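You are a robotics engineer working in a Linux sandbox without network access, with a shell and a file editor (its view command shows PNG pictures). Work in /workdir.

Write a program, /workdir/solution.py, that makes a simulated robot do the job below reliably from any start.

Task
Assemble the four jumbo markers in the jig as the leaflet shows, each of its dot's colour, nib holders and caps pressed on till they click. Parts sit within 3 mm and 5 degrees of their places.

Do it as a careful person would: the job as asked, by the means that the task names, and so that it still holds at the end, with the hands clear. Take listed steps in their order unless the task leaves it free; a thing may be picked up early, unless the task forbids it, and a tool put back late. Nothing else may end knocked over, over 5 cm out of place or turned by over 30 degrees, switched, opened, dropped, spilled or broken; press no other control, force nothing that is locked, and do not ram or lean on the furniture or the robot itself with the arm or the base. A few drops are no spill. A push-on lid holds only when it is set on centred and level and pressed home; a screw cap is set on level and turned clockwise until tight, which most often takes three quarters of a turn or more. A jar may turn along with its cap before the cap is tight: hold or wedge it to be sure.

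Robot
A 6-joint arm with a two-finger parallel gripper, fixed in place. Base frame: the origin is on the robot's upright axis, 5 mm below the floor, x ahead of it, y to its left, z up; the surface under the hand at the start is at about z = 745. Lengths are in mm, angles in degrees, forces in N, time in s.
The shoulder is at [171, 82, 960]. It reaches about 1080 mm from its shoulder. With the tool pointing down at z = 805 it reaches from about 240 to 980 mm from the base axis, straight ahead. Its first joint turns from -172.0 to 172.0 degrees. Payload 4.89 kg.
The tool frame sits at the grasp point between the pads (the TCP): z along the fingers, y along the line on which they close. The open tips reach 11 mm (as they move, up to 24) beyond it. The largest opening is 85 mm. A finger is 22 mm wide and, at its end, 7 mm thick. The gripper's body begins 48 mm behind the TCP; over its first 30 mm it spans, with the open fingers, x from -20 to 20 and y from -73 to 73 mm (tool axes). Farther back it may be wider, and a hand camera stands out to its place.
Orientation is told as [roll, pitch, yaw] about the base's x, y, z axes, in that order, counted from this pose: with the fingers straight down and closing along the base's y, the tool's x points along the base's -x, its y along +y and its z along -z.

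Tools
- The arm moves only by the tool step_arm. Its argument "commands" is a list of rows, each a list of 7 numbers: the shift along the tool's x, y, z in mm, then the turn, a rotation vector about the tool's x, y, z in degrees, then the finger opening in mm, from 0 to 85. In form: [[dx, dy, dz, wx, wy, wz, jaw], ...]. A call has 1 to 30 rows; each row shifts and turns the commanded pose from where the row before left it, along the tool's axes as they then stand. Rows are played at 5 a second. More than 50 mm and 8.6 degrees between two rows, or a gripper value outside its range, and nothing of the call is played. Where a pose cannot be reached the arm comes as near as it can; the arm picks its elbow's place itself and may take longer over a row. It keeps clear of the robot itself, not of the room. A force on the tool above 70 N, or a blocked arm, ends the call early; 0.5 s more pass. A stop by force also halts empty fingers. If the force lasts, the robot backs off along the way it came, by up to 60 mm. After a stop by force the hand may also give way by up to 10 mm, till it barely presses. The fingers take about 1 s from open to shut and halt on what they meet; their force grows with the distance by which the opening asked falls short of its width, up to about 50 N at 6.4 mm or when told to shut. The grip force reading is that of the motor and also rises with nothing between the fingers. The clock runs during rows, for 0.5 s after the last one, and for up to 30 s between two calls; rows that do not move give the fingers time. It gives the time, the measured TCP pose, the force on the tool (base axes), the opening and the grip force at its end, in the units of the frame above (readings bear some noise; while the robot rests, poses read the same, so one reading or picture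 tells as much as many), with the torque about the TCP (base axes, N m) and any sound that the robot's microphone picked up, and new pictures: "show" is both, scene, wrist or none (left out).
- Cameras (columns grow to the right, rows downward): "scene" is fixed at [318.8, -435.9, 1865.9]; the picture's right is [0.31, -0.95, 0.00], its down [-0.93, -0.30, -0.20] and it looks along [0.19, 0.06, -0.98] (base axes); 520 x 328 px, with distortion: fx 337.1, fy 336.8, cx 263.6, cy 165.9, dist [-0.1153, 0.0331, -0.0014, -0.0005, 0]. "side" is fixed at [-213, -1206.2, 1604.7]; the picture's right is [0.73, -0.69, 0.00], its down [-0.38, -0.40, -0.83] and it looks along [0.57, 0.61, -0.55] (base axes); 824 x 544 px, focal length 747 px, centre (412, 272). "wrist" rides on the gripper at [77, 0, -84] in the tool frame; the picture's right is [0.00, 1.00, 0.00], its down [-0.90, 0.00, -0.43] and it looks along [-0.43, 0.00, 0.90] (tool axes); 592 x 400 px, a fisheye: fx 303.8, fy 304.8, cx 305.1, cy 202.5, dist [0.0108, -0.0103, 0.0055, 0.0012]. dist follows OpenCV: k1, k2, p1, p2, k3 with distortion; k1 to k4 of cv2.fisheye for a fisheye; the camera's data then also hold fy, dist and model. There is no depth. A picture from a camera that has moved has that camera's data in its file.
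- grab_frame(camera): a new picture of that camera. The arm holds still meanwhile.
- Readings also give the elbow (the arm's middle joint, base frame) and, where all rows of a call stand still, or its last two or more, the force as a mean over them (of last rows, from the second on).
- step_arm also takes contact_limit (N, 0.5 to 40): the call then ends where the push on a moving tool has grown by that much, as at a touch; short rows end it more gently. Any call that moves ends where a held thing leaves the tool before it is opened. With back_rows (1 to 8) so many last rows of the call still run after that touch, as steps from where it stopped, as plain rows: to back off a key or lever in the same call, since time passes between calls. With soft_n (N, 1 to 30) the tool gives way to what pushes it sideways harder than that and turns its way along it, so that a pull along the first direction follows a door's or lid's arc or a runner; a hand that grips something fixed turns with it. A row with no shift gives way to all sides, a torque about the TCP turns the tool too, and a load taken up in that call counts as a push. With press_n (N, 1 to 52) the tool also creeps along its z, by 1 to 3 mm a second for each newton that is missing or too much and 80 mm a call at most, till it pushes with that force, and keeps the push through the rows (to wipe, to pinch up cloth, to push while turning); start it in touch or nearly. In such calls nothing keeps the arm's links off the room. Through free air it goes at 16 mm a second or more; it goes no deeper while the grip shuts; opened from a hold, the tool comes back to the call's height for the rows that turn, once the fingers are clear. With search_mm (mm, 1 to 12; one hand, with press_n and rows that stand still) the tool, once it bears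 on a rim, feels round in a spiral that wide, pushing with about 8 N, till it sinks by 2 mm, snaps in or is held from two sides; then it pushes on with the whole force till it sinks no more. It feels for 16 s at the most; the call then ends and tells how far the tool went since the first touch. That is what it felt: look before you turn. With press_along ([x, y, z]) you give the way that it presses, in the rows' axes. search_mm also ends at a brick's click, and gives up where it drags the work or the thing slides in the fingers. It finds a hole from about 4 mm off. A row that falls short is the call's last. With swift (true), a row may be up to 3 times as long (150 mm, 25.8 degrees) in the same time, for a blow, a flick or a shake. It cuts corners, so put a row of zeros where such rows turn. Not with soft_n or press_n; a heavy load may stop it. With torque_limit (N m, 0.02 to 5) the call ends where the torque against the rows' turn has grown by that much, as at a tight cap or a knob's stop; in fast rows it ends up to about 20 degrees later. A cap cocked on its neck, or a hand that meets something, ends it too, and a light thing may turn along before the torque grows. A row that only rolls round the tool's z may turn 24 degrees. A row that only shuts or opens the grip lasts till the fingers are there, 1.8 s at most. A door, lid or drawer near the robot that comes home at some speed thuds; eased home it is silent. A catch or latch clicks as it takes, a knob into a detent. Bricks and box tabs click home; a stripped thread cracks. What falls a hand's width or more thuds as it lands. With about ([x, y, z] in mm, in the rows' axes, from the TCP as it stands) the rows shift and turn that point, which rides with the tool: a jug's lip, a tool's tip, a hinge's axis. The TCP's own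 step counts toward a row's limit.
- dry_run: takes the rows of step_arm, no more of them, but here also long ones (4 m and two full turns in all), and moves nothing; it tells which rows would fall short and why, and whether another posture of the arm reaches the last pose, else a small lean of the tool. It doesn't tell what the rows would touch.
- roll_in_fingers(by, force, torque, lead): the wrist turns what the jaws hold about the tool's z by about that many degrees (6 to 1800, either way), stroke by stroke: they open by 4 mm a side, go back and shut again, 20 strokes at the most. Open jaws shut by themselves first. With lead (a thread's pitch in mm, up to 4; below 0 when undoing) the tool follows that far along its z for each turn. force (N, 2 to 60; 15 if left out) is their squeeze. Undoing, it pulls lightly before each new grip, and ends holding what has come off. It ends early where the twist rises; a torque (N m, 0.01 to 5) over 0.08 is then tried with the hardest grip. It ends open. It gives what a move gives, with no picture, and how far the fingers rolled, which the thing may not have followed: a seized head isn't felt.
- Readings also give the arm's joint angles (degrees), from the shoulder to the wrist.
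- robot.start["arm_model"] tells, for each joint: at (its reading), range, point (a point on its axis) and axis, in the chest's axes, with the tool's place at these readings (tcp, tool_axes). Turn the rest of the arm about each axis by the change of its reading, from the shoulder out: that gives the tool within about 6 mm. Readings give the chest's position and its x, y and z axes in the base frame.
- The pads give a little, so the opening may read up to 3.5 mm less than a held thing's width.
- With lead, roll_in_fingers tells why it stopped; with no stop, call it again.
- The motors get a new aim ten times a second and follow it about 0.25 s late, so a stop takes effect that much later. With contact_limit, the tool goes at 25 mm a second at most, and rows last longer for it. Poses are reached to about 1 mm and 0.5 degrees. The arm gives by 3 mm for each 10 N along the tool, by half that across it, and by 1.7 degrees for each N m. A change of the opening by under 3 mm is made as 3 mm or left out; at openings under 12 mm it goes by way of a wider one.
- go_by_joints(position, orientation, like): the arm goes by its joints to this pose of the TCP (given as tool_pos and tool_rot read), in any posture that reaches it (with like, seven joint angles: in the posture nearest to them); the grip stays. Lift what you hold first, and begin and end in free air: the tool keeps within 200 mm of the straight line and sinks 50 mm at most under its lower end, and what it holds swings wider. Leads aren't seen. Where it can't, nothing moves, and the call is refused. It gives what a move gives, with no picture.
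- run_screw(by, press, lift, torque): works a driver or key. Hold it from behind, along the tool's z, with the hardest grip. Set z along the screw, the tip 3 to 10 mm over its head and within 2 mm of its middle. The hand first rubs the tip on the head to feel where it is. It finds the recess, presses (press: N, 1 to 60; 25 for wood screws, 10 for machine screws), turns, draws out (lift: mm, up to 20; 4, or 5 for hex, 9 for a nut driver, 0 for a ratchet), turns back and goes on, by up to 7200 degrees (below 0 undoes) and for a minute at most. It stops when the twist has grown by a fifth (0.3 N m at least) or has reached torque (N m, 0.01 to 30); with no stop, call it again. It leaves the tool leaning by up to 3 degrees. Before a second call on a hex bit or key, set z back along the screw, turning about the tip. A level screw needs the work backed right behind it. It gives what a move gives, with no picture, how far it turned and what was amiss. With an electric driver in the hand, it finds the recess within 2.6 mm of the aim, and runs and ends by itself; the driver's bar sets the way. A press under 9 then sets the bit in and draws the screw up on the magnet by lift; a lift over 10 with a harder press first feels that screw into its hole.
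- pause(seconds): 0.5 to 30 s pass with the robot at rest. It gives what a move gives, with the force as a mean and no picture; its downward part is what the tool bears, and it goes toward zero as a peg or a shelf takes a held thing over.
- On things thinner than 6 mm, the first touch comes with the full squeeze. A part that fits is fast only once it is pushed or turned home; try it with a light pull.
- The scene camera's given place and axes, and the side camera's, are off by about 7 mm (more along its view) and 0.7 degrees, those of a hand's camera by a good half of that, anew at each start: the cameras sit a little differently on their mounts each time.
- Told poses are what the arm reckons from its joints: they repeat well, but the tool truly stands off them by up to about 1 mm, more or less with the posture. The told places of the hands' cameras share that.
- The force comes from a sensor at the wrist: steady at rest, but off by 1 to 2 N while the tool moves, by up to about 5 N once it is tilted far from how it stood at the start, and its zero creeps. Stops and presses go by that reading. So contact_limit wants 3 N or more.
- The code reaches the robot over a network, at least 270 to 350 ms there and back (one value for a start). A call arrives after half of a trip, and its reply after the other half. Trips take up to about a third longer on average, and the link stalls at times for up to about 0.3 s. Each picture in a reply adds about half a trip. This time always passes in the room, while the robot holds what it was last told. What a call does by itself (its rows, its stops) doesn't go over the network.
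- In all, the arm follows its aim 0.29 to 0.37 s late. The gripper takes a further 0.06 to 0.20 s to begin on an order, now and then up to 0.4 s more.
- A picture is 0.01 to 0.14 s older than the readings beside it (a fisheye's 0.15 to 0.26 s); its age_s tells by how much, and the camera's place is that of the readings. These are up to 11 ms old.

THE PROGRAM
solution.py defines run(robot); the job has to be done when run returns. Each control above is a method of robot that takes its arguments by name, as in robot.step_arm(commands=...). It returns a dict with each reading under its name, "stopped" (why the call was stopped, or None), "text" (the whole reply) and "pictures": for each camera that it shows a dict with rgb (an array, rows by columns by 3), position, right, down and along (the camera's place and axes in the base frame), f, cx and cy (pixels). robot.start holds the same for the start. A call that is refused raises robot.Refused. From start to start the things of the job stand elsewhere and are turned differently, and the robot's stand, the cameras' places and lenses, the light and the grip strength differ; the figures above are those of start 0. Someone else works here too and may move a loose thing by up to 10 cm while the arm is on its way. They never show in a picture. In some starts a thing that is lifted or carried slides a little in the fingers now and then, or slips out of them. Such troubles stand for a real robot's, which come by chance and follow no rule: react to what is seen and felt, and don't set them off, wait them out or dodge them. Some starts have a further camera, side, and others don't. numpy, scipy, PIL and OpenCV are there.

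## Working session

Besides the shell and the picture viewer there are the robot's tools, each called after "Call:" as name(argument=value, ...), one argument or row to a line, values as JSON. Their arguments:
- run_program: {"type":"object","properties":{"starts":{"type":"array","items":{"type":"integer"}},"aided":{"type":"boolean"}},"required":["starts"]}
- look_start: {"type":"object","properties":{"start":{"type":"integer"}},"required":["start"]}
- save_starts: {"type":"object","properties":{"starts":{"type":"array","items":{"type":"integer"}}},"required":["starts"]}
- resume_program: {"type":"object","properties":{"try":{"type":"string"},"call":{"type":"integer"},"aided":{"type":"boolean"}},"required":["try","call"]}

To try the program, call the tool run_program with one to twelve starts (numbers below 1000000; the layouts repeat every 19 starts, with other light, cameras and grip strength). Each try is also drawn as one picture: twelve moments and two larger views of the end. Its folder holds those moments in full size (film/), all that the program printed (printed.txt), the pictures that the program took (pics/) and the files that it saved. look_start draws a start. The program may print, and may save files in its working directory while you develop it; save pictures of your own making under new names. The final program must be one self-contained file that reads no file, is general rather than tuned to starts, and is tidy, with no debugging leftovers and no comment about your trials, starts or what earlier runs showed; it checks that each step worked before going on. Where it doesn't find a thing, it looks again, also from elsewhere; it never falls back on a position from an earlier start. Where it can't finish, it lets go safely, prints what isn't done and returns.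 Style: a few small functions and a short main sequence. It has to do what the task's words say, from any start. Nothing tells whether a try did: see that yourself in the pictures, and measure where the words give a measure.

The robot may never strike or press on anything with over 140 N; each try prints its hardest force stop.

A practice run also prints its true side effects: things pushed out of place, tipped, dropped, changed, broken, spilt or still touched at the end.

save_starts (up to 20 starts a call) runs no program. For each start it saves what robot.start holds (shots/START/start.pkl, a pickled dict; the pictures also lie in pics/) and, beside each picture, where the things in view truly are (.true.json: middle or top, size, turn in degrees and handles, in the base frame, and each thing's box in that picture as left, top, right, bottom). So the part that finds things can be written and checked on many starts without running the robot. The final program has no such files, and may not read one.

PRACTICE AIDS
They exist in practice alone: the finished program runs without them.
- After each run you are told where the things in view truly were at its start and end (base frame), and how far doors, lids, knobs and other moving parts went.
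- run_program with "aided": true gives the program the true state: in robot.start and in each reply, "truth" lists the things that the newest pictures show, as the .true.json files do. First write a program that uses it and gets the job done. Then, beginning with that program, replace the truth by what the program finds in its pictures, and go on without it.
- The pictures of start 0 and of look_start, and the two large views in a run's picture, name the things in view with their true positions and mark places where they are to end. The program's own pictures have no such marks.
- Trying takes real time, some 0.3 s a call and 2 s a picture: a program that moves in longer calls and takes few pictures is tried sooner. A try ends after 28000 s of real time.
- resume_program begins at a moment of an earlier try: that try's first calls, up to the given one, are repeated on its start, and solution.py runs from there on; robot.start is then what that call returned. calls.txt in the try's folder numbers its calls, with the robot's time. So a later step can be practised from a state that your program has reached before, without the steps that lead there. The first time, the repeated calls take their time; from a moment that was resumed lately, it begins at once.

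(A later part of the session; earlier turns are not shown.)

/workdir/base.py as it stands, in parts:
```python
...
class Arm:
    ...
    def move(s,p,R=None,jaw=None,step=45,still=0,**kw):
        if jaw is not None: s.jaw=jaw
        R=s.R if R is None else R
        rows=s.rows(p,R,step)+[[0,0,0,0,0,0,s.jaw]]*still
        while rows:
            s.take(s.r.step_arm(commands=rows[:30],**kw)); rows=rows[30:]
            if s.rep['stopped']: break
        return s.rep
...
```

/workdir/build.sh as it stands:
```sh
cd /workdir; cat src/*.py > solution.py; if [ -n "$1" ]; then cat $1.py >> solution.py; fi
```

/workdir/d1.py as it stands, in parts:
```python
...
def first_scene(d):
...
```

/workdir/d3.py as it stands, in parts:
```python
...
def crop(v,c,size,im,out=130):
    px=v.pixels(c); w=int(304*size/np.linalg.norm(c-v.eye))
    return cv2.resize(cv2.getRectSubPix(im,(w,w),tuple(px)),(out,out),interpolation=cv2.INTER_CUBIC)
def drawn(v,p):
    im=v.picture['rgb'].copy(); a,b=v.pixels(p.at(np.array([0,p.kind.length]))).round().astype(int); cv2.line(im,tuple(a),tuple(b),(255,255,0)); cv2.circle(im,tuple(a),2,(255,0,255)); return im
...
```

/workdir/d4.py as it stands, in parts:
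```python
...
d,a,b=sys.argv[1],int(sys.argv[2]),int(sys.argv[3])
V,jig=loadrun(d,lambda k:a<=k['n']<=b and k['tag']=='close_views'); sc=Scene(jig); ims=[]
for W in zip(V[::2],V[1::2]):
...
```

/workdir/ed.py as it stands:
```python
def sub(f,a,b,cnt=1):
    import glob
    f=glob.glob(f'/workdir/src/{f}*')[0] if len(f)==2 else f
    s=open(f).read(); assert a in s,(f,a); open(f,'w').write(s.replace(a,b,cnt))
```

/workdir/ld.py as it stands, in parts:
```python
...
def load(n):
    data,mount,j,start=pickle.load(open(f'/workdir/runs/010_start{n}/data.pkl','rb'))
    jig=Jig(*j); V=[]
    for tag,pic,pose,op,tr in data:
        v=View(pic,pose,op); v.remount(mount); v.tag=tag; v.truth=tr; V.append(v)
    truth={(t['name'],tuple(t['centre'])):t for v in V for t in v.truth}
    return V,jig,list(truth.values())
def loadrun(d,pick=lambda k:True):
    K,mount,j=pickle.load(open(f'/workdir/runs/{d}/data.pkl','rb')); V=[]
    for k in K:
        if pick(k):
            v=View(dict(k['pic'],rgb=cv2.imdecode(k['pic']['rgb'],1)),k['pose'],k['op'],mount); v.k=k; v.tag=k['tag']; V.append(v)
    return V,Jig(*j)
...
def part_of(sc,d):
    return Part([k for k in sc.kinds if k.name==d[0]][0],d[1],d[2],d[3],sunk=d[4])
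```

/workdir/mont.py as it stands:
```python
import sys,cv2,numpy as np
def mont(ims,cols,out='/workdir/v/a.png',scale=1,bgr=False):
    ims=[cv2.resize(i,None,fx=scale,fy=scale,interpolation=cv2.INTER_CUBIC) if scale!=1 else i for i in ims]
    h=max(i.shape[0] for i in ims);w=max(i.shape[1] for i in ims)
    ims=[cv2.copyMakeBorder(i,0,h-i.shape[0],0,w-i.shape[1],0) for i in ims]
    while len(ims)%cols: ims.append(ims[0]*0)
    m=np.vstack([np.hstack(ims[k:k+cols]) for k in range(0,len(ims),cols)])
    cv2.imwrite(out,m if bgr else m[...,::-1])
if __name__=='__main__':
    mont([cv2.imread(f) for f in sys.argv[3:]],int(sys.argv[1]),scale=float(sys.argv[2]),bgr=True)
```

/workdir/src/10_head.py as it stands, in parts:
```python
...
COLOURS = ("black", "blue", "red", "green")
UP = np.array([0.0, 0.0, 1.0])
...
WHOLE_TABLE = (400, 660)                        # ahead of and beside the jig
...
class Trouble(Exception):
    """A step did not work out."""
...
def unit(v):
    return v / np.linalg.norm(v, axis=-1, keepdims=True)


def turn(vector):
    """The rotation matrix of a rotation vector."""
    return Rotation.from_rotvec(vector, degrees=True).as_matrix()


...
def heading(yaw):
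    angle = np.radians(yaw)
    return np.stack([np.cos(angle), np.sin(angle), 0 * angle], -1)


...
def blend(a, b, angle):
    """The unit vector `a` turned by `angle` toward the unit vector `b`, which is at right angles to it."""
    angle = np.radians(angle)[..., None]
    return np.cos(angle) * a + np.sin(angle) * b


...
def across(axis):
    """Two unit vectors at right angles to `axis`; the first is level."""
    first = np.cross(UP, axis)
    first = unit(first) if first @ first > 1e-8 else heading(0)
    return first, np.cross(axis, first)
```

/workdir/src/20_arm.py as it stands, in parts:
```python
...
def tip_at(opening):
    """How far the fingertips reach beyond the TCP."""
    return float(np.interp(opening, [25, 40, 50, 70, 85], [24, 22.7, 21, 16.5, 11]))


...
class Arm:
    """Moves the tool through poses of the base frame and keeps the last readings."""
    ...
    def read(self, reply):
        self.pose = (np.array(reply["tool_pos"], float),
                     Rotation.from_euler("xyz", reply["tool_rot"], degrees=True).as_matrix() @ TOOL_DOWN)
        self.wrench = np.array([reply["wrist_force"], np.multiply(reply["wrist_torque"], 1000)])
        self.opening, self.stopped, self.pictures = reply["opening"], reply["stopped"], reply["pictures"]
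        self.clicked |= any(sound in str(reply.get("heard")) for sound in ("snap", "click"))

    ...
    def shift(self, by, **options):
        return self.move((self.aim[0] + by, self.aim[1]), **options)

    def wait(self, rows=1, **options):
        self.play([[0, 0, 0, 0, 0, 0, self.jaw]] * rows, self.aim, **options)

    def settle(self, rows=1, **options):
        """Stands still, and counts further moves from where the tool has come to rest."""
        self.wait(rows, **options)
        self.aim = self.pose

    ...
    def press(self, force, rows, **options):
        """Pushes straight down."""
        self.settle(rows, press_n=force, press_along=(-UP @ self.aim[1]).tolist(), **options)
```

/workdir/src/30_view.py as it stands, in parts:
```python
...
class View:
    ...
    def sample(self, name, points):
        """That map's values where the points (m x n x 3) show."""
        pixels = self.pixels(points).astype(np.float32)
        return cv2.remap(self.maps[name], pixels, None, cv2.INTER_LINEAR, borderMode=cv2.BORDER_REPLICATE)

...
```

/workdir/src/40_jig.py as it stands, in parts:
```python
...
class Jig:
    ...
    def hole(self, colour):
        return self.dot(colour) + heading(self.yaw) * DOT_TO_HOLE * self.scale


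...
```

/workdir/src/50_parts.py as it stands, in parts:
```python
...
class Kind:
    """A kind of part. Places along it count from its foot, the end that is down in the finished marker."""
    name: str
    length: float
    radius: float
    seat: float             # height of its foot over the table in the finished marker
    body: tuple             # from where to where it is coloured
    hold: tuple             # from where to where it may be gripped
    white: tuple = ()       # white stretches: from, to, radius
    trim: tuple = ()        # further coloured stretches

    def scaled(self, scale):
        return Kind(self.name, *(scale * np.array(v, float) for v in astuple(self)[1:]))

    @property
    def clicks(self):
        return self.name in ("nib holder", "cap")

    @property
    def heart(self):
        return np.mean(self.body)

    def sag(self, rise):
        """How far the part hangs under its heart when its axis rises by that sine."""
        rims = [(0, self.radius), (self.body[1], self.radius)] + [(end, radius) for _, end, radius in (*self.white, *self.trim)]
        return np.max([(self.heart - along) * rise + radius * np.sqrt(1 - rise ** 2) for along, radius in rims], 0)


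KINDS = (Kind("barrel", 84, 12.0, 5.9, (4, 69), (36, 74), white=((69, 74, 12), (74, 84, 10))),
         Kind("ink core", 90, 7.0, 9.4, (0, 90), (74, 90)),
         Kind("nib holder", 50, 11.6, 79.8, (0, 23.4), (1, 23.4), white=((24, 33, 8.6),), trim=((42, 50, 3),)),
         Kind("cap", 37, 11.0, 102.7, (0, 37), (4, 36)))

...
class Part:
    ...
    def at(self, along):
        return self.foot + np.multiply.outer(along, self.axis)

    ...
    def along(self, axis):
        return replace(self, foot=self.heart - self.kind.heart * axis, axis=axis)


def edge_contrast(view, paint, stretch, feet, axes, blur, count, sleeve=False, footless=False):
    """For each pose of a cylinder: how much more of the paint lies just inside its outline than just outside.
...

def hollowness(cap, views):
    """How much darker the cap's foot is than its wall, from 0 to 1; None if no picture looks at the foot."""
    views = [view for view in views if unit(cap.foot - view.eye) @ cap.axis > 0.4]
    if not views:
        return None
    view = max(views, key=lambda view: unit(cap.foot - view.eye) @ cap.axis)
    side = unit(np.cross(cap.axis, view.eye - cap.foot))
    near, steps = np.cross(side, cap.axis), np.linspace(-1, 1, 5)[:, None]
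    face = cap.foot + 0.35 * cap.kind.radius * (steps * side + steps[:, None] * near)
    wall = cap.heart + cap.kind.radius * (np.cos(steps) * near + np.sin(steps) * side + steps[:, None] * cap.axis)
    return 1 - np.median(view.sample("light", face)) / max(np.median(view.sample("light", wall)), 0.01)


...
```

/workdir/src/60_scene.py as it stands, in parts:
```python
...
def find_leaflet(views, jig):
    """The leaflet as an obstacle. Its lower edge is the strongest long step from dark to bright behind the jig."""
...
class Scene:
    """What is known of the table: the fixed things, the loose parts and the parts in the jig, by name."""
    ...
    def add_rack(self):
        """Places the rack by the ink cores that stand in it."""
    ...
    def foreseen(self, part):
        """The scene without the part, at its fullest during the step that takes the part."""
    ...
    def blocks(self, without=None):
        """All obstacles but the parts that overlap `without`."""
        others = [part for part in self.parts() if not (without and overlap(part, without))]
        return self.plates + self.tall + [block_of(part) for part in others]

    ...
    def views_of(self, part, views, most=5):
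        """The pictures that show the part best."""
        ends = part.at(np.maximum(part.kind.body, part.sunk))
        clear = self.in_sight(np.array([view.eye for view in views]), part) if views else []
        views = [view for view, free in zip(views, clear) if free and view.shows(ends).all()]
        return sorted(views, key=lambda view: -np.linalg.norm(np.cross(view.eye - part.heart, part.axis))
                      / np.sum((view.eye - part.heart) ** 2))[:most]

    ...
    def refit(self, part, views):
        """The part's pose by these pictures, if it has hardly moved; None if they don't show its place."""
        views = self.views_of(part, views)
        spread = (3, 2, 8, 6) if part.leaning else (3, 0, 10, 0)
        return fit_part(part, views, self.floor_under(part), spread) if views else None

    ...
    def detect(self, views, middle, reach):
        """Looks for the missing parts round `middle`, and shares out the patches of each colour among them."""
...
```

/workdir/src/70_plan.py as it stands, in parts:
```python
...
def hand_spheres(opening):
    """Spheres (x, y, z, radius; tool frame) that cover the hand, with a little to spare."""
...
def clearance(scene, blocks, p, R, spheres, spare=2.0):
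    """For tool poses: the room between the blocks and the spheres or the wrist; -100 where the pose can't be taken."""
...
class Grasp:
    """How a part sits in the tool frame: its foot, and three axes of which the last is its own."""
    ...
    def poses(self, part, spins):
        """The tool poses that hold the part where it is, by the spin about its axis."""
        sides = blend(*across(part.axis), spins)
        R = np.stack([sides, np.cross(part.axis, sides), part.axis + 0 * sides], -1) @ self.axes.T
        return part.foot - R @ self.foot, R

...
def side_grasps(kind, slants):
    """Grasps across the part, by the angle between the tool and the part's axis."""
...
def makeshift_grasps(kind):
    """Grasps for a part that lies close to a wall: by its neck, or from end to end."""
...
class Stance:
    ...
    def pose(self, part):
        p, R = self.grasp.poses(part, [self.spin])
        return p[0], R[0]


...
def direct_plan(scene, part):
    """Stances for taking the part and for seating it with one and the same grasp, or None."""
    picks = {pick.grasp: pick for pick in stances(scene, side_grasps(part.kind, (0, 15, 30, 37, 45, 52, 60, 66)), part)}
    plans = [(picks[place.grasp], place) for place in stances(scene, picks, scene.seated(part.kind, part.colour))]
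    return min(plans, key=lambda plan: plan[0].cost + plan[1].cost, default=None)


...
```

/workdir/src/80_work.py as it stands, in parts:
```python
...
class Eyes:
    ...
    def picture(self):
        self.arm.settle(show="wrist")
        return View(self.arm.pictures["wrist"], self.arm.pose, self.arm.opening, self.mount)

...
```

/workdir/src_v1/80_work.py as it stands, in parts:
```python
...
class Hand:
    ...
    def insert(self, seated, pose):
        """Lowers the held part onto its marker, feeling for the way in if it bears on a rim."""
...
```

View /workdir/v/a.png

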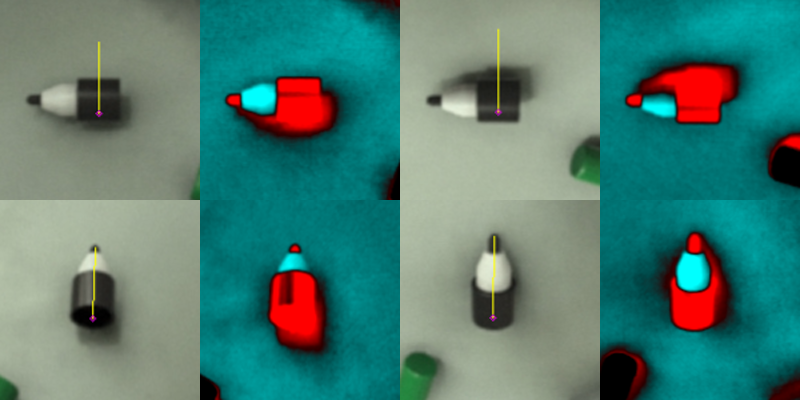

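```bash
cd /workdir && grep -B2 -A1 FORGET runs/023_start3/log.txt | cut -c1-120; cat > /tmp/t.py <<'E'
import sys; sys.path.insert(0,'/workdir')
from d3 import *
ims=[]
for d,a,b in (('023_start15',347,351),('023_start3',330,362)):
    V0,jig,T=first_scene(d); sc=Scene(jig); sc.tall+=find_leaflet(V0,jig); sc.detect(V0,jig.middle,WHOLE_TABLE); sc.add_rack()
    V,_=loadrun(d,lambda k:a<=k['n']<=b and k['tag']=='close_views'); p=sc.loose['black cap']
    for v in sc.views_of(p,V):
        q=sc.refit(p,[v]); print(v.k['n'],p.match,q.match,np.linalg.norm(v.eye-p.heart)); ims+=[crop(v,p.heart,110,drawn(v,p),200),crop(v,p.heart,110,(np.dstack([v.maps['black']]*3)*170).astype(np.uint8),200)]
    if d[-2:]=='15':
        n=sc.loose['green nib holder']; n=replace(n,axis=unit(np.array([-.67,.75,0]))); n.foot=np.array([531.5,-279.5,761.2])-n.kind.length/2*n.axis
        print('foot in jig',(n.foot-jig.middle)@jig.axes,n.axis@jig.axes, [(k,((q.heart-n.heart)@jig.axes).round()) for k,q in sc.loose.items() if np.linalg.norm(q.heart-n.heart)<130])
        for g in makeshift_grasps(n.kind):
            p_,R=g.poses(n,np.arange(0,360,10.)); ok=R[:,2,2]<-0.7
            print(g.cost,[clearance(sc,sc.blocks(n),p_[ok],R[ok],hand_spheres(g.width+2*gap)).round(1).tolist() for gap in (3,0)])
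mont(ims,4)
E
export OMP_NUM_THREADS=1 OPENBLAS_NUM_THREADS=1; python3 /tmp/t.py
```

```text
   pushed True
#336 t900 FIT blue nib holder
   FORGET black cap
  #340 inspect blue nib holder m0.88 at [ 763.6 -111.7  760.6] ax [ 0.21 -0.98  0.  ] err [ 0.4 -0.3  0.4] tilt 90 dyaw 
351 0.77664214 0.31265393 277.8455460491837
349 0.77664214 0.83213407 351.030737291576
foot in jig [-20.72804675 -33.44035295 -25.91405026] [-0.64324638  0.76565926  0.        ] [('black nib holder', array([-92., -90.,  -0.])), ('green nib holder', array([-1., -1., -0.]))]
20 [[-100.0, -100.0, -100.0, -100.0, -100.0, -100.0, -100.0, -100.0, -100.0], [-100.0, -100.0, -100.0, -100.0, -100.0, -100.0, -100.0, -100.0, -100.0]]
27.499999999999996 [[-100.0, -100.0, -100.0, -10.5, -10.5, -12.1, -100.0, -100.0, -100.0], [-100.0, -100.0, -100.0, -100.0, -8.6, -100.0, -100.0, -100.0, -100.0]]
30.999999999999996 [[-7.3, -8.5, -9.4, -10.1, -10.5, -11.8, -12.8, -14.7, -18.3], [-100.0, -7.0, -7.8, -8.3, -8.6, -10.0, -12.7, -14.8, -100.0]]
27.499999999999996 [[-10.5, -12.1, -100.0, -100.0, -100.0, -100.0, -100.0, -100.0, -10.5], [-8.6, -100.0, -100.0, -100.0, -100.0, -100.0, -100.0, -100.0, -100.0]]
30.999999999999996 [[-10.5, -11.8, -12.8, -14.7, -18.3, -7.3, -8.5, -9.4, -10.1], [-8.6, -10.0, -12.7, -14.8, -100.0, -100.0, -7.0, -7.8, -8.3]]
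340 0.8071124 0.3067411 262.4174391862915
```

View /workdir/v/a.png

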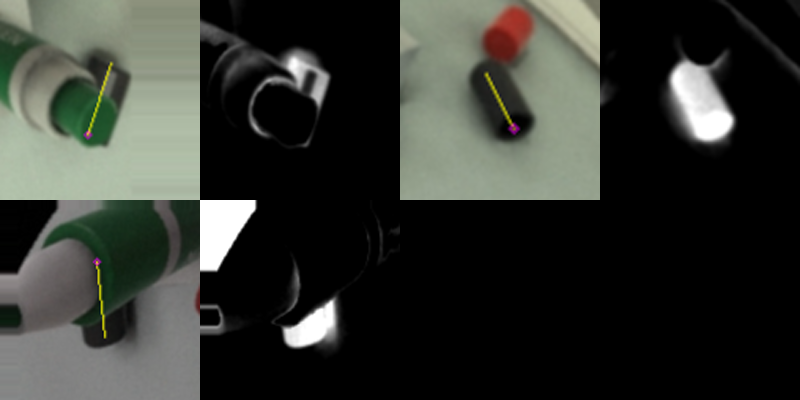

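```bash
cd /workdir && python3 - <<'E'
from ed import sub
sub('60','np.arange(8, 100, 8.0)','np.arange(8, 220, 9.0)')
sub('60','''                swung = rough.along(rough.axis * [-1, -1, 1])
                ways = [rough, swung] if len(kind.white) and not rough.upright else [rough]
''','''                turns = (0,) if rough.upright else (0, 90, 180, 270) if kind.name == "nib holder" else (0, 180)
                ways = [rough.along(turn(angle * UP) @ rough.axis) for angle in turns]
''')
sub('70','''    def spheres(self, kind):''','''    def half_turned(self):
        return replace(self, foot=turn([0, 0, 180]) @ self.foot, axes=turn([0, 0, 180]) @ self.axes)

    def spheres(self, kind):''')
sub('70','''    for axis, bite in itertools.product((-y, y), (kind.radius - 2.5, kind.radius - 6)):
        if kind.length < 70:
            foot = (tip_at(kind.length) - bite) * z - kind.length / 2 * axis
            yield Grasp(foot, np.c_[x, np.cross(axis, x), axis], kind.length, 25 + kind.radius - bite)
''','''    for bite in (kind.radius - 2.5, kind.radius - 6) if kind.length < 70 else ():
        foot = (tip_at(kind.length) - bite) * z - kind.length / 2 * y
        yield Grasp(foot, np.c_[x, -z, y], kind.length, 25 + kind.radius - bite)
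''')
sub('70','''    grasps = [*side_grasps(part.kind, (45, 60, 71, 80, 90, 105, 120, 135)), *makeshift_grasps(part.kind)]
    return''','''    anywhere = replace(part.kind, hold=part.kind.body)
    grasps = [*side_grasps(anywhere, (45, 60, 75, 90, 105, 120, 135)), *makeshift_grasps(part.kind)]
    grasps += [grasp.half_turned() for grasp in grasps]
    return''')
sub('50','''    def along(self, axis):
        return replace(self, foot=self.heart - self.kind.heart * axis, axis=axis)
''','''    def along(self, axis):
        return replace(self, foot=self.heart - self.kind.heart * axis, axis=axis)

    def both_ways(self):
        return self, self.along(-self.axis)
''')
sub('50','ways = cap, cap.along(-cap.axis)','ways = cap.both_ways()')
sub('80','ways = [part, part.along(-part.axis)] if','ways = part.both_ways() if')
sub('80','''            if plan := direct_plan(self.scene.foreseen(part) if foresee else self.scene, part):
                return part, plan, views
''','''            for way in part.both_ways() if part.kind.name == "ink core" and not part.sunk else [part]:
                if plan := direct_plan(self.scene.foreseen(way) if foresee else self.scene, way):
                    return way, plan, views
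''')
E
cat > exphead.py <<'E'

import sys, pickle
class Spy:
    def __init__(s, robot): s.r=robot; s.start=robot.start; s.Refused=robot.Refused
    def __getattr__(s, name):
        def call(**k):
            s.rep=getattr(s.r,name)(**k); return s.rep
        return call
def near(spy,xy,r=25): return [(t['name'].split()[-1],t['centre'],t['tilt']) for t in spy.rep['truth'] if np.hypot(*(t['centre'][:2]-xy[:2]))<r]
E
cat > expbody.py <<'E'
def run(robot):
    sys.stdout=open('log.txt','w',buffering=1)
    spy=Spy(robot); arm=Arm(spy); arm.jaw=0
    arm.settle(show='wrist'); p,R=arm.pose
    j=Jig(*pickle.load(open('/workdir/runs/023_start4/data.pkl','rb'))[2]); sc=Scene(j)
    c=min(COLOURS,key=lambda c:np.linalg.norm((j.hole(c)-p-20*R[:,2])[:2])); core=arm.opening<18
    top=sc.table+(sc.kinds[0].seat+sc.kinds[0].length if core else 37)
    foot=(np.r_[j.hole(c)[:2],top+12]-p)@R; print(c,foot.round(1),j.hole(c),near(spy,j.hole(c)))
    for r,a in [(0,0)]+[(2,a) for a in range(0,360,90)]+[(4,a) for a in range(45,360,90)]+[(6,a) for a in range(0,360,90)]:
        arm.move((p+r*heading(a),R)); arm.wait(3); w0=arm.wrench
        arm.shift(-24*UP,contact_limit=5); h0=arm.height
        if arm.stopped:
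            arm.press(10,5); F,T=arm.wrench-w0; t=np.cross(UP,T-np.cross(arm.pose[1]@foot,F))/max(F[2],5)
            print(r,a,'%.1f %.1f'%(h0-p[2],arm.height-p[2]),'F',F.round(1),'T',T.round(),'touch',t[:2].round(1),'off',(arm.pose[0]-p)[:2].round(1))
        else: print(r,a,'in')
        arm.move((np.r_[arm.pose[0][:2],p[2]],R),step=10); arm.settle()
E
cat exphead.py expbody.py > exp.py; ./build.sh exp; grep "insert" runs/023_start4/log.txt | head -8
```

```text
  #68 insert green barrel [ 563.3 -409.1  801.6]
  #86 insert black barrel [ 571.9 -253.   801.6]
  #107 insert blue barrel [ 569.  -305.   812.3]
  #123 insert red barrel [ 547.6 -353.8  798.7]
  #139 insert blue ink core [ 569.  -305.   843.1]
  #155 insert black ink core [ 571.9 -253.   843.1]
  #190 insert green ink core [ 563.3 -409.1  843.1]
  #286 insert red ink core [ 545.9 -349.7  828.9]
```

Call:
resume_program(
  try="023_start4",
  call=286,
  aided=true,
)

```text
start 4: the program ran to its end; ended at 857 s after 79 calls; force stops 0; side effects: jumbo red core is still touched; picture: runs/024_start4/film.png
truly, at the start (base frame, mm): marker barrel middle [747.0, -43.0, 776.0], turned 126.0 degrees; ink core middle [578.0, 10.0, 784.0], turned -94.0 degrees; marker barrel middle [518.0, -145.0, 776.0], turned -19.0 degrees; ink core middle [571.0, -94.0, 784.0], turned -94.0 degrees; marker barrel middle [635.0, 148.0, 746.0], turned 170.0 degrees; ink core middle [581.0, 62.0, 784.0], turned -94.0 degrees; marker barrel middle [486.0, -366.0, 776.0], turned -48.0 degrees; ink core middle [574.0, -42.0, 784.0], turned -94.0 degrees; nib holder middle [591.0, -527.0, 746.0], turned 93.0 degrees; jumbo cap middle [415.0, -390.0, 745.0], turned 143.0 degrees; nib holder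 middle [701.0, -363.0, 746.0], turned -122.0 degrees; jumbo cap middle [654.0, -427.0, 745.0], turned 41.0 degrees; nib holder middle [642.0, -499.0, 746.0], turned 82.0 degrees; jumbo cap middle [511.0, -629.0, 745.0], turned 86.0 degrees; nib holder middle [631.0, -325.0, 746.0], turned -175.0 degrees; jumbo cap middle [508.0, -530.0, 745.0], turned 68.0 degrees
truly, at the end (base frame, mm): marker barrel middle [574.0, -253.0, 781.0], turned 116.0 degrees; ink core middle [574.0, -254.0, 788.0], turned -126.0 degrees; marker barrel middle [570.0, -306.0, 781.0], turned -37.0 degrees; ink core middle [571.0, -306.0, 788.0], turned -105.0 degrees; marker barrel middle [567.0, -357.0, 781.0], turned -75.0 degrees; ink core middle [563.0, -362.0, 877.0], turned -27.0 degrees; marker barrel middle [563.0, -409.0, 781.0], turned -47.0 degrees; ink core middle [564.0, -409.0, 788.0], turned -141.0 degrees; nib holder middle [591.0, -527.0, 746.0], turned 93.0 degrees; jumbo cap middle [415.0, -390.0, 745.0], turned 143.0 degrees; nib holder middle [701.0, -363.0, 746.0], turned -122.0 degrees; jumbo cap middle [654.0, -427.0, 745.0], turned 41.0 degrees; nib holder middle [642.0, -499.0, 746.0], turned 82.0 degrees; jumbo cap middle [511.0, -629.0, 745.0], turned 86.0 degrees; nib holder middle [442.0, -266.0, 746.0], turned 58.0 degrees; jumbo cap middle [508.0, -530.0, 745.0], turned 68.0 degrees
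```

```bash
cd /workdir && cat runs/024_start4/log.txt
```

```text
red [69.9  0.3 54.9] [ 566.15303844 -357.04327463  770.65793722] [('barrel', [567.0, -357.0, 781.0], 180), ('core', [565.0, -357.0, 881.0], 180)]
0 0 -13.7 -13.8 F [-0.4  0.  12.2] T [   0. -190.   70.] touch [-2.8  7.4] off [-0.2  0.1]
2 0 -13.6 -13.8 F [-0.8  0.8 13.3] T [  50. -190.   80.] touch [-2.   6.2] off [1.6 0.3]
2 90 -13.4 -13.6 F [ 0.2  1.8 11.3] T [ -50. -300.  -60.] touch [  3.6 -10.3] off [-0.7  2.4]
2 180 -13.4 -13.7 F [-0.8  0.1 12.2] T [  60. -230.  140.] touch [ 2.8 11.6] off [-2.9  0.4]
2 270 -13.5 -13.7 F [-0.3  0.  12.1] T [  50. -290.  110.] touch [ 4.7 11.6] off [-0.4 -1.7]
4 45 -13.4 -13.7 F [-0.1  1.4 12.2] T [ -60. -210.  -90.] touch [-3.5 -7.1] off [2.9 2.9]
4 135 -13.3 -13.6 F [-0.3  0.1 11. ] T [   0. -240.  100.] touch [2.6 6.2] off [-2.7  3.1]
4 225 -13.5 -13.9 F [-0.4  0.2 12.2] T [ -50. -200.  -10.] touch [-2.5  1.9] off [-2.9 -2.4]
4 315 -13.5 -13.8 F [-0.6 -0.4 12.1] T [ -50. -220.   30.] touch [0.7 6.1] off [ 2.5 -2.5]
6 0 -13.7 -14.0 F [ 0.3 -0.2 11.9] T [ -20. -240.  -10.] touch [-3.6  7.4] off [6.4 0.5]
6 90 -13.4 -13.8 F [-1.2  0.5 11.3] T [  30. -290.  110.] touch [13.1  6.2] off [-0.6  5.7]
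6 180 -13.5 -13.7 F [-1.4  0.8 12.1] T [  10. -270.   60.] touch [10.6  2.7] off [-7.   0.6]
6 270 -13.4 -13.7 F [-0.2 -0.4 10.2] T [ -30. -180.   70.] touch [-1.8  8.2] off [-0.5 -5.8]
```

```bash
cd /workdir && grep "inspect.*barrel" runs/023_start{3,4,15}/log.txt | grep -v "tilt 0" | cut -c1-170; cat > /tmp/t.py <<'E'
import sys; sys.path.insert(0,'/workdir')
from d3 import *
ims=[]
for d in ('023_start4','023_start3','023_start15'):
    V,jig=loadrun(d,lambda k:k['cur'] and k['cur'][0]=='barrel' and abs(k['cur'][3][2])<0.9 and k['tag'] in('close_views','take')); sc=Scene(jig); V=V[:3]
    p=part_of(sc,V[2].k['cur'])
    for w in (p,p.along(p.axis*[-1,-1,1]) if abs(p.axis[2])<.1 else p.along(-p.axis)):
        w.leaning=abs(p.axis[2])>.1; q=sc.refit(w,V[:2]); print(d,round(float(q.match),2),[[round(float(edge_contrast(v,'white',o,q.foot[None],q.axis[None],0,3,footless=True)[0]),2) for o in q.kind.white] for v in V])
    for v in V: ims+=[crop(v,p.heart,130,drawn(v,p),170),crop(v,p.heart,130,(np.dstack([v.maps['white']]*3)*170).astype(np.uint8),170)]
mont(ims,6)
E
export OMP_NUM_THREADS=1 OPENBLAS_NUM_THREADS=1; ./build.sh; python3 /tmp/t.py
```

```text
runs/023_start3/log.txt:  #151 inspect green barrel m0.59 at [678.3 343.8 761. ] ax [-0.66 -0.75  0.  ] err [ 7.7  8.2 -0. ] tilt 90 dyaw -90 2 
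runs/023_start3/log.txt:  #171 inspect green barrel m0.61 at [483.  232.9 761. ] ax [-0.89 -0.46  0.  ] err [ 1.   1.1 -0. ] tilt 90 dyaw 91 2 
runs/023_start4/log.txt:  #116 inspect red barrel m1.01 at [632.5 139.1 745.6] ax [-0.14 -0.99  0.  ] err [2.5 8.9 0.4] tilt 90 dyaw -92 2 
runs/023_start15/log.txt:  #103 inspect blue barrel m0.69 at [ 604.  -113.7  778.4] ax [ 0.   -0.91  0.41] err [0.  2.7 0.6] tilt 64 dyaw 150 2 
runs/023_start15/log.txt:  #111 inspect blue barrel m0.70 at [ 603.6 -112.3  779.9] ax [-0.05 -0.89  0.46] err [ 0.4  1.3 -0.9] tilt 64 dyaw 153 2 
023_start4 1.0 [[0.65, 0.09], [0.53, 0.11], [0.91, 0.09]]
023_start4 0.95 [[0.29, 0.22], [0.28, 0.24], [0.43, 0.32]]
023_start3 0.59 [[0.4, 0.04], [0.64, -0.01], [0.52, 0.18]]
023_start3 0.58 [[0.16, 0.25], [0.19, 0.33], [0.4, 0.48]]
023_start15 0.7 [[0.31, -0.02], [0.24, 0.22], [0.15, 0.08]]
023_start15 0.7 [[0.18, 0.16], [0.47, 0.23], [0.43, 0.16]]
```

View /workdir/v/a.png

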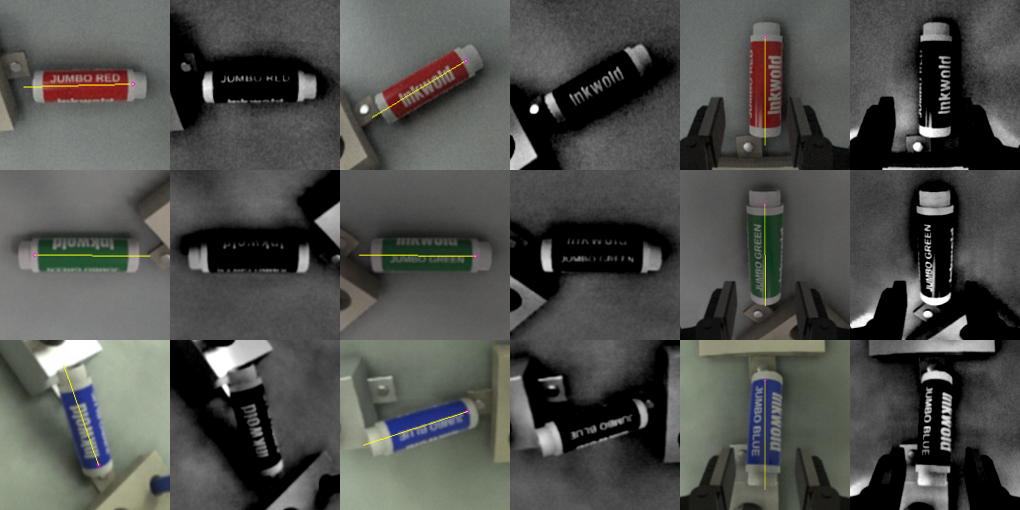

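```bash
cd /workdir && cat > /tmp/t.py <<'E'
import sys; sys.path.insert(0,'/workdir')
from d3 import *
ims=[]
for d in ('023_start4','023_start3','023_start15','023_start2','023_start7','023_start9'):
    V,jig=loadrun(d,lambda k:k['cur'] and k['cur'][0]=='barrel' and k['tag'] in('sees',)); sc=Scene(jig)
    for v in V[:4]:
        p=part_of(sc,v.k['cur']); ims.append(crop(v,p.at(70),70,v.picture['rgb'],100))
    V,jig=loadrun(d,lambda k:k['cur'] and k['cur'][0]=='cap' and k['tag'] in('close_views',))
    for v in V[-8:]:
        p=part_of(sc,v.k['cur']); ims.append(crop(v,p.heart,60,v.picture['rgb'],100))
mont([(255*(i/255.)**0.75).astype(np.uint8) for i in ims],12)
E
export OMP_NUM_THREADS=1 OPENBLAS_NUM_THREADS=1; python3 /tmp/t.py; grep -h "inspect.*cap" runs/023*/log.txt | sed 's/.*inspect \(\w*\) cap.*dyaw/\1/' | tr '\n' ';'; echo; grep -h " sees " runs/023*/log.txt | awk '{k=$4; m=($5~/^m/)?$5:$6; a[k]=a[k]" "substr(m,2)} END{for(k in a)print k,a[k]}'
```

```text
blue -0 2 [None, 0.28];blue -1 2 [None, 0.29];red 0 2 [0.87, 0.47];black -1 2 [0.94, 0.59];blue -0 2 [None, 0.29];green 1 2 [0.92, 0.48];green 0 2 [0.85, 0.46];red 0 2 [0.87, 0.39];black -0 2 [0.9, 0.62];green -0 2 [0.95, 0.48];blue 0 2 [0.89, 0.29];blue 0 2 [0.93, -0.92];blue 88 2 [0.7, 0.59];red 1 2 [0.83, 0.48];red -87 2 [0.85, 0.46];green 1 2 [0.9, 0.49];green 0 2 [0.87, 0.49];blue 88 2 [0.67, 0.59];black -0 2 [0.95, 0.6];red -87 2 [0.86, 0.45];green 0 2 [0.89, 0.48];black -1 2 [0.98, 0.38];green 1 2 [0.79, -0.34];blue 1 2 [0.68, 0.6];green 179 2 [0.52, -1.12];green 88 2 [0.92, 0.41];blue -1 2 [0.92, 0.35];red -0 2 [0.89, 0.36];green 87 2 [0.92, 0.41];black -0 2 [0.99, 0.37];black -0 2 [0.99, 0.39];black 88 2 [0.99, 0.43];black 88 2 [0.94, 0.6];blue 0 2 [0.81, 0.53];blue -89 2 [0.85, 0.55];blue -89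 2 [0.86, 0.55];red 0 2 [0.69, 0.55];green 0 2 [0.7, 0.59];black 89 2 [0.93, 0.6];
ink  0.88 0.85 0.96 1.00 0.89 0.98 0.83 1.00 0.75 0.93 1.00 0.90 0.97 0.91 0.93 0.94 1.00 0.88 0.99 0.89 0.88 0.91 1.00
barrel  0.60 0.61 0.72 0.56 0.56 0.68 0.57 0.66 0.59 0.66 0.61 0.46 0.80 0.71 0.68 0.61 0.86 0.86 0.89 0.73 0.61 0.59 0.59 0.51
cap  0.81 0.77 0.78 0.81 0.79 0.81 0.78 0.67 0.80 0.77 0.83 0.82 0.66 0.80 0.82 0.79 0.82 0.81 0.80 0.80 0.80 0.79 0.72 0.74 0.81 0.79 0.81
nib  0.88
```

View /workdir/v/a.png

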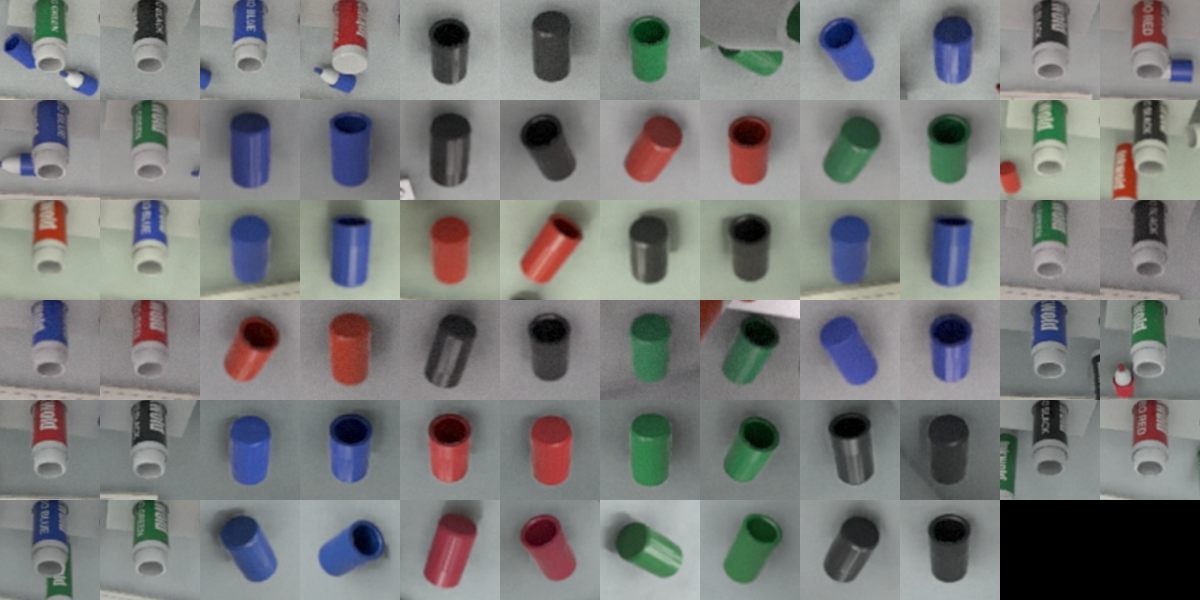

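```bash
cd /workdir && python3 - <<'E'
s=open('src/50_parts.py').read()
a=s.index('def hollowness(')
s=s[:a]+'''def hollowness(part, views):
    """How much darker the part's mouth is than the rim all round it; None if no picture looks into the mouth."""
    along, radius = part.kind.mouth
    mouth, outward = part.at(along), part.axis * (1 if along else -1)
    views = [view for view in views if unit(view.eye - mouth) @ outward > 0.45]
    if not views:
        return None
    view = max(views, key=lambda view: unit(view.eye - mouth) @ outward)
    steps = np.array(list(itertools.product(np.linspace(-2, 2, 9), repeat=2)))
    middles = (mouth + steps @ across(unit(view.eye - mouth)))[:, None]
    ring = radius * blend(*across(part.axis), np.arange(0, 360, 20))
    rim, inside = (view.sample("light", middles + share * ring) + 0.02 for share in (0.88, 0.5))
    return np.percentile(np.log(rim / inside), 25, axis=1).max()


def right_way_round(part, views, felt=None):
    """The part with its mouth at the end that looks open, unless its axis is known by feel."""
    ways = part.both_ways()
    if felt is not None and abs(part.axis @ felt) > 0.95:
        return max(ways, key=lambda way: way.axis @ felt)
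    darks = [hollowness(way, views) for way in ways]
    if darks == [None, None]:
        raise Trouble(f"neither end of the {part.name} could be seen")
    return ways[np.argmax([0.15 if dark is None else dark for dark in darks])]
'''
open('src/50_parts.py','w').write(s)
from ed import sub
sub('50','''    trim: tuple = ()        # further coloured stretches
''','''    trim: tuple = ()        # further coloured stretches
    mouth: tuple = ()       # place and radius of the open end, if that is what tells the ends apart
''')
sub('50','(74, 84, 10))),','(74, 84, 10)), mouth=(84, 10.3)),')
sub('50','(0, 37), (4, 36)))','(0, 37), (4, 36), mouth=(0, 11)))')
E
cat > h1.py <<'E'
from d3 import *
import glob
for d in sorted(x.split('/')[1] for r in sys.argv[1:] for x in glob.glob(f'runs/{r}*/data.pkl')):
    V,jig=loadrun(d,lambda k:k['cur'] and k['tag']=='close_views' and (k['cur'][0]=='cap' or k['cur'][0]=='barrel')); sc=Scene(jig); o={}
    for a,b in zip(V,V[1:]):
        if np.array_equal(a.k['cur'][2],b.k['cur'][2]):
            e=part_of(sc,a.k['cur']); e.leaning=0.1<abs(e.axis[2])<0.9; p=sc.refit(e,[a,b])
            if p and p.match>0.3:
                h=[hollowness(w,[a,b]) for w in p.both_ways()]
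                o.setdefault(p.kind.name+' up'*int(p.upright),[]).append(p.colour[:3]+'/'.join('-' if x is None else '%d'%(100*x) for x in h))
    print(d,*[k+': '+' '.join(v) for k,v in o.items()])
E
export OMP_NUM_THREADS=1 OPENBLAS_NUM_THREADS=1; ./build.sh; python3 h1.py 023
```

```text
023_start15 cap: blu7/- blu-/7 red-/16 bla162/23 blu-/7 barrel up: gre62/- bla54/- red38/- barrel: blu-/- blu-/-
023_start2 cap: gre19/126 gre116/18 red12/101 bla154/32 gre142/14 blu88/10 barrel up: gre45/- bla45/- blu40/- red38/-
023_start3 cap: blu0/118 blu74/22 red16/99 red93/15 gre112/17 gre103/18 blu70/21 bla152/21 red103/13 gre114/17 barrel up: bla54/- red58/- blu55/- barrel: gre-/- gre-/-
023_start4 barrel up: gre62/- bla34/- blu59/- barrel: red-/- cap: bla24/176 gre-3/94 blu16/70
023_start7 cap: gre0/9 gre12/132 blu114/6 red9/100 gre125/12 bla12/190 barrel up: blu49/- gre46/- red24/- bla31/-
023_start9 cap: bla10/177 bla172/12 bla141/17 blu91/21 blu99/12 blu88/12 red64/13 gre83/13 bla155/19 barrel up: bla54/- red57/- blu57/- gre57/-
```

```bash
cd /workdir && sed -i 's/arm.press(10,5); F,T/arm.press(10,4); arm.wait(3); F,T/; s/\[(6,a) for a in range(0,360,90)\]/[(6,a) for a in range(0,360,120)]/' expbody.py && cat exphead.py expbody.py > exp.py; ./build.sh exp
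```

```text
(no output)
```

Call:
resume_program(
  try="023_start4",
  call=139,
  aided=true,
)

```text
start 4: the program ran to its end; ended at 488 s after 79 calls; force stops 0; side effects: jumbo blue core is still touched; picture: runs/025_start4/film.png
truly, at the start (base frame, mm): marker barrel middle [747.0, -43.0, 776.0], turned 126.0 degrees; ink core middle [578.0, 10.0, 784.0], turned -94.0 degrees; marker barrel middle [518.0, -145.0, 776.0], turned -19.0 degrees; ink core middle [571.0, -94.0, 784.0], turned -94.0 degrees; marker barrel middle [635.0, 148.0, 746.0], turned 170.0 degrees; ink core middle [581.0, 62.0, 784.0], turned -94.0 degrees; marker barrel middle [486.0, -366.0, 776.0], turned -48.0 degrees; ink core middle [574.0, -42.0, 784.0], turned -94.0 degrees; nib holder middle [591.0, -527.0, 746.0], turned 93.0 degrees; jumbo cap middle [415.0, -390.0, 745.0], turned 143.0 degrees; nib holder middle [701.0, -363.0, 746.0], turned -122.0 degrees; jumbo cap middle [654.0, -427.0, 745.0], turned 41.0 degrees; nib holder middle [642.0, -499.0, 746.0], turned 82.0 degrees; jumbo cap middle [511.0, -629.0, 745.0], turned 86.0 degrees; nib holder middle [631.0, -325.0, 746.0], turned -175.0 degrees; jumbo cap middle [508.0, -530.0, 745.0], turned 68.0 degrees
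truly, at the end (base frame, mm): marker barrel middle [574.0, -253.0, 781.0], turned 114.0 degrees; ink core middle [578.0, 10.0, 784.0], turned -94.0 degrees; marker barrel middle [571.0, -305.0, 781.0], turned -37.0 degrees; ink core middle [567.0, -311.0, 877.0], turned -108.0 degrees; marker barrel middle [567.0, -357.0, 781.0], turned -76.0 degrees; ink core middle [581.0, 62.0, 784.0], turned -94.0 degrees; marker barrel middle [564.0, -409.0, 781.0], turned -48.0 degrees; ink core middle [574.0, -42.0, 784.0], turned -94.0 degrees; nib holder middle [591.0, -527.0, 746.0], turned 93.0 degrees; jumbo cap middle [415.0, -390.0, 745.0], turned 143.0 degrees; nib holder middle [701.0, -363.0, 746.0], turned -122.0 degrees; jumbo cap middle [654.0, -427.0, 745.0], turned 41.0 degrees; nib holder middle [642.0, -499.0, 746.0], turned 82.0 degrees; jumbo cap middle [511.0, -629.0, 745.0], turned 86.0 degrees; nib holder middle [442.0, -266.0, 746.0], turned 58.0 degrees; jumbo cap middle [508.0, -530.0, 745.0], turned 68.0 degrees
```

Call:
resume_program(
  try="023_start4",
  call=123,
  aided=true,
)

```text
start 4: the program ran to its end; ended at 452 s after 85 calls; force stops 0; side effects: jumbo red barrel is still touched; picture: runs/026_start4/film.png
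truly, at the start (base frame, mm): marker barrel middle [747.0, -43.0, 776.0], turned 126.0 degrees; ink core middle [578.0, 10.0, 784.0], turned -94.0 degrees; marker barrel middle [518.0, -145.0, 776.0], turned -19.0 degrees; ink core middle [571.0, -94.0, 784.0], turned -94.0 degrees; marker barrel middle [635.0, 148.0, 746.0], turned 170.0 degrees; ink core middle [581.0, 62.0, 784.0], turned -94.0 degrees; marker barrel middle [486.0, -366.0, 776.0], turned -48.0 degrees; ink core middle [574.0, -42.0, 784.0], turned -94.0 degrees; nib holder middle [591.0, -527.0, 746.0], turned 93.0 degrees; jumbo cap middle [415.0, -390.0, 745.0], turned 143.0 degrees; nib holder middle [701.0, -363.0, 746.0], turned -122.0 degrees; jumbo cap middle [654.0, -427.0, 745.0], turned 41.0 degrees; nib holder middle [642.0, -499.0, 746.0], turned 82.0 degrees; jumbo cap middle [511.0, -629.0, 745.0], turned 86.0 degrees; nib holder middle [631.0, -325.0, 746.0], turned -175.0 degrees; jumbo cap middle [508.0, -530.0, 745.0], turned 68.0 degrees
truly, at the end (base frame, mm): marker barrel middle [574.0, -253.0, 781.0], turned 114.0 degrees; ink core middle [578.0, 10.0, 784.0], turned -94.0 degrees; marker barrel middle [570.0, -306.0, 781.0], turned -37.0 degrees; ink core middle [571.0, -94.0, 784.0], turned -94.0 degrees; marker barrel middle [564.0, -362.0, 813.0], turned -82.0 degrees; ink core middle [581.0, 62.0, 784.0], turned -94.0 degrees; marker barrel middle [564.0, -409.0, 781.0], turned -48.0 degrees; ink core middle [574.0, -42.0, 784.0], turned -94.0 degrees; nib holder middle [591.0, -527.0, 746.0], turned 93.0 degrees; jumbo cap middle [415.0, -390.0, 745.0], turned 143.0 degrees; nib holder middle [701.0, -363.0, 746.0], turned -122.0 degrees; jumbo cap middle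 [654.0, -427.0, 745.0], turned 41.0 degrees; nib holder middle [642.0, -499.0, 746.0], turned 82.0 degrees; jumbo cap middle [511.0, -629.0, 745.0], turned 86.0 degrees; nib holder middle [442.0, -266.0, 746.0], turned 58.0 degrees; jumbo cap middle [508.0, -530.0, 745.0], turned 68.0 degrees
```

```bash
cd /workdir && cat runs/025_start4/log.txt runs/026_start4/log.txt
```

```text
blue [-3.000e-01 -1.000e-01  1.008e+02] [ 569.04130279 -305.02572697  770.65793722] [('barrel', [570.0, -306.0, 781.0], 0), ('core', [570.0, -306.0, 881.0], 0)]
0 0 in
2 0 -13.0 -13.0 F [-0.7  1.1  8.9] T [ -70. -110.   10.] touch [ 19.5 -19.9] off [ 2.2 -0.4]
2 90 in
2 180 in
2 270 -12.9 -13.3 F [-0.1 -0.2 11.9] T [ 50. 110.   0.] touch [-8.5  5.9] off [ 1.2 -3. ]
4 45 -12.9 -13.0 F [0.7 0.4 8.6] T [-30.  60.   0.] touch [-15.6  -8. ] off [3.1 2.4]
4 135 -12.9 -12.9 F [ 0.  -0.2  9.3] T [ 0.  0. 30.] touch [-0.7  2.7] off [-3.   2.4]
4 225 -13.0 -13.1 F [-1.3  0.3 11.1] T [-100.  -60.    0.] touch [ 16.6 -11. ] off [-3.1 -2.6]
4 315 -13.2 -13.2 F [-0.5  0.4 11.2] T [-30. -40.  30.] touch [ 7.2 -6.4] off [ 3.1 -3.3]
6 0 -13.2 -13.3 F [-0.4  0.8 11.2] T [-90.  10. -20.] touch [  1.6 -15.1] off [ 6.7 -0.6]
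6 120 -13.3 -13.3 F [-1.4  0.5  9.6] T [130.  20.  10.] touch [12.2  8.9] off [-3.   5.2]
6 240 -13.1 -13.2 F [-0.7  0.3  8.7] T [50. 40. 10.] touch [2.9 3. ] off [-2.9 -5.5]
red [46.4 -0.4 41. ] [ 566.15303844 -357.04327463  770.65793722] [('barrel', [567.0, -357.0, 815.0], 179)]
0 0 -12.4 -25.3 F [ 0.  -0.6  0.1] T [ 30. -10.  30.] touch [ 1.6 13.2] off [ 0.  -0.3]
2 0 -11.5 -12.0 F [-0.5  1.6 13. ] T [  40. -250.  -10.] touch [ 2.6 -0.4] off [1.2 0.4]
2 90 -11.2 -11.7 F [-1. -2. 12.] T [ -60. -140.  -30.] touch [-1.6  8.9] off [-0.4  2.2]
2 180 -11.9 -24.8 F [-0.3  0.   1.4] T [  0. 140.  20.] touch [-29.6   1. ] off [-1.7 -0.1]
2 270 -3.6 -11.9 F [-0.8  1.1 15. ] T [  20. -230.  160.] touch [-0.4  1.3] off [-0.5 -1.5]
4 45 -2.6 -2.8 F [ 0.8  0.7 11.2] T [ 130. -180.   20.] touch [-6.9 11.5] off [2.2 3.2]
4 135 -11.6 -11.7 F [ 1.  -0.7 12.5] T [ -50. -150.   30.] touch [-11.4   3.4] off [-3.1  2.1]
4 225 -11.6 -11.7 F [ 0.1  1.1 12. ] T [-10. -40.  40.] touch [-15.2  -2.8] off [-3.1 -2.6]
4 315 -2.9 -3.2 F [-0.6  1.7 13.2] T [ -80. -250.  -30.] touch [ 2.4 -9.7] off [ 1.9 -2.6]
6 0 -2.3 -2.8 F [-0.1  0.8 12.1] T [-100. -220.  -30.] touch [ 0.3 -8.6] off [ 4.9 -0.1]
6 120 -2.5 -2.7 F [ 1.8 -0.3 12.7] T [  40. -220.   10.] touch [-9.5  8.3] off [-3.3  5.4]
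6 240 -2.3 -2.4 F [-0.3  0.9 11.7] T [ -40. -160.    0.] touch [-3.  -4.1] off [-3.9 -5.1]
```

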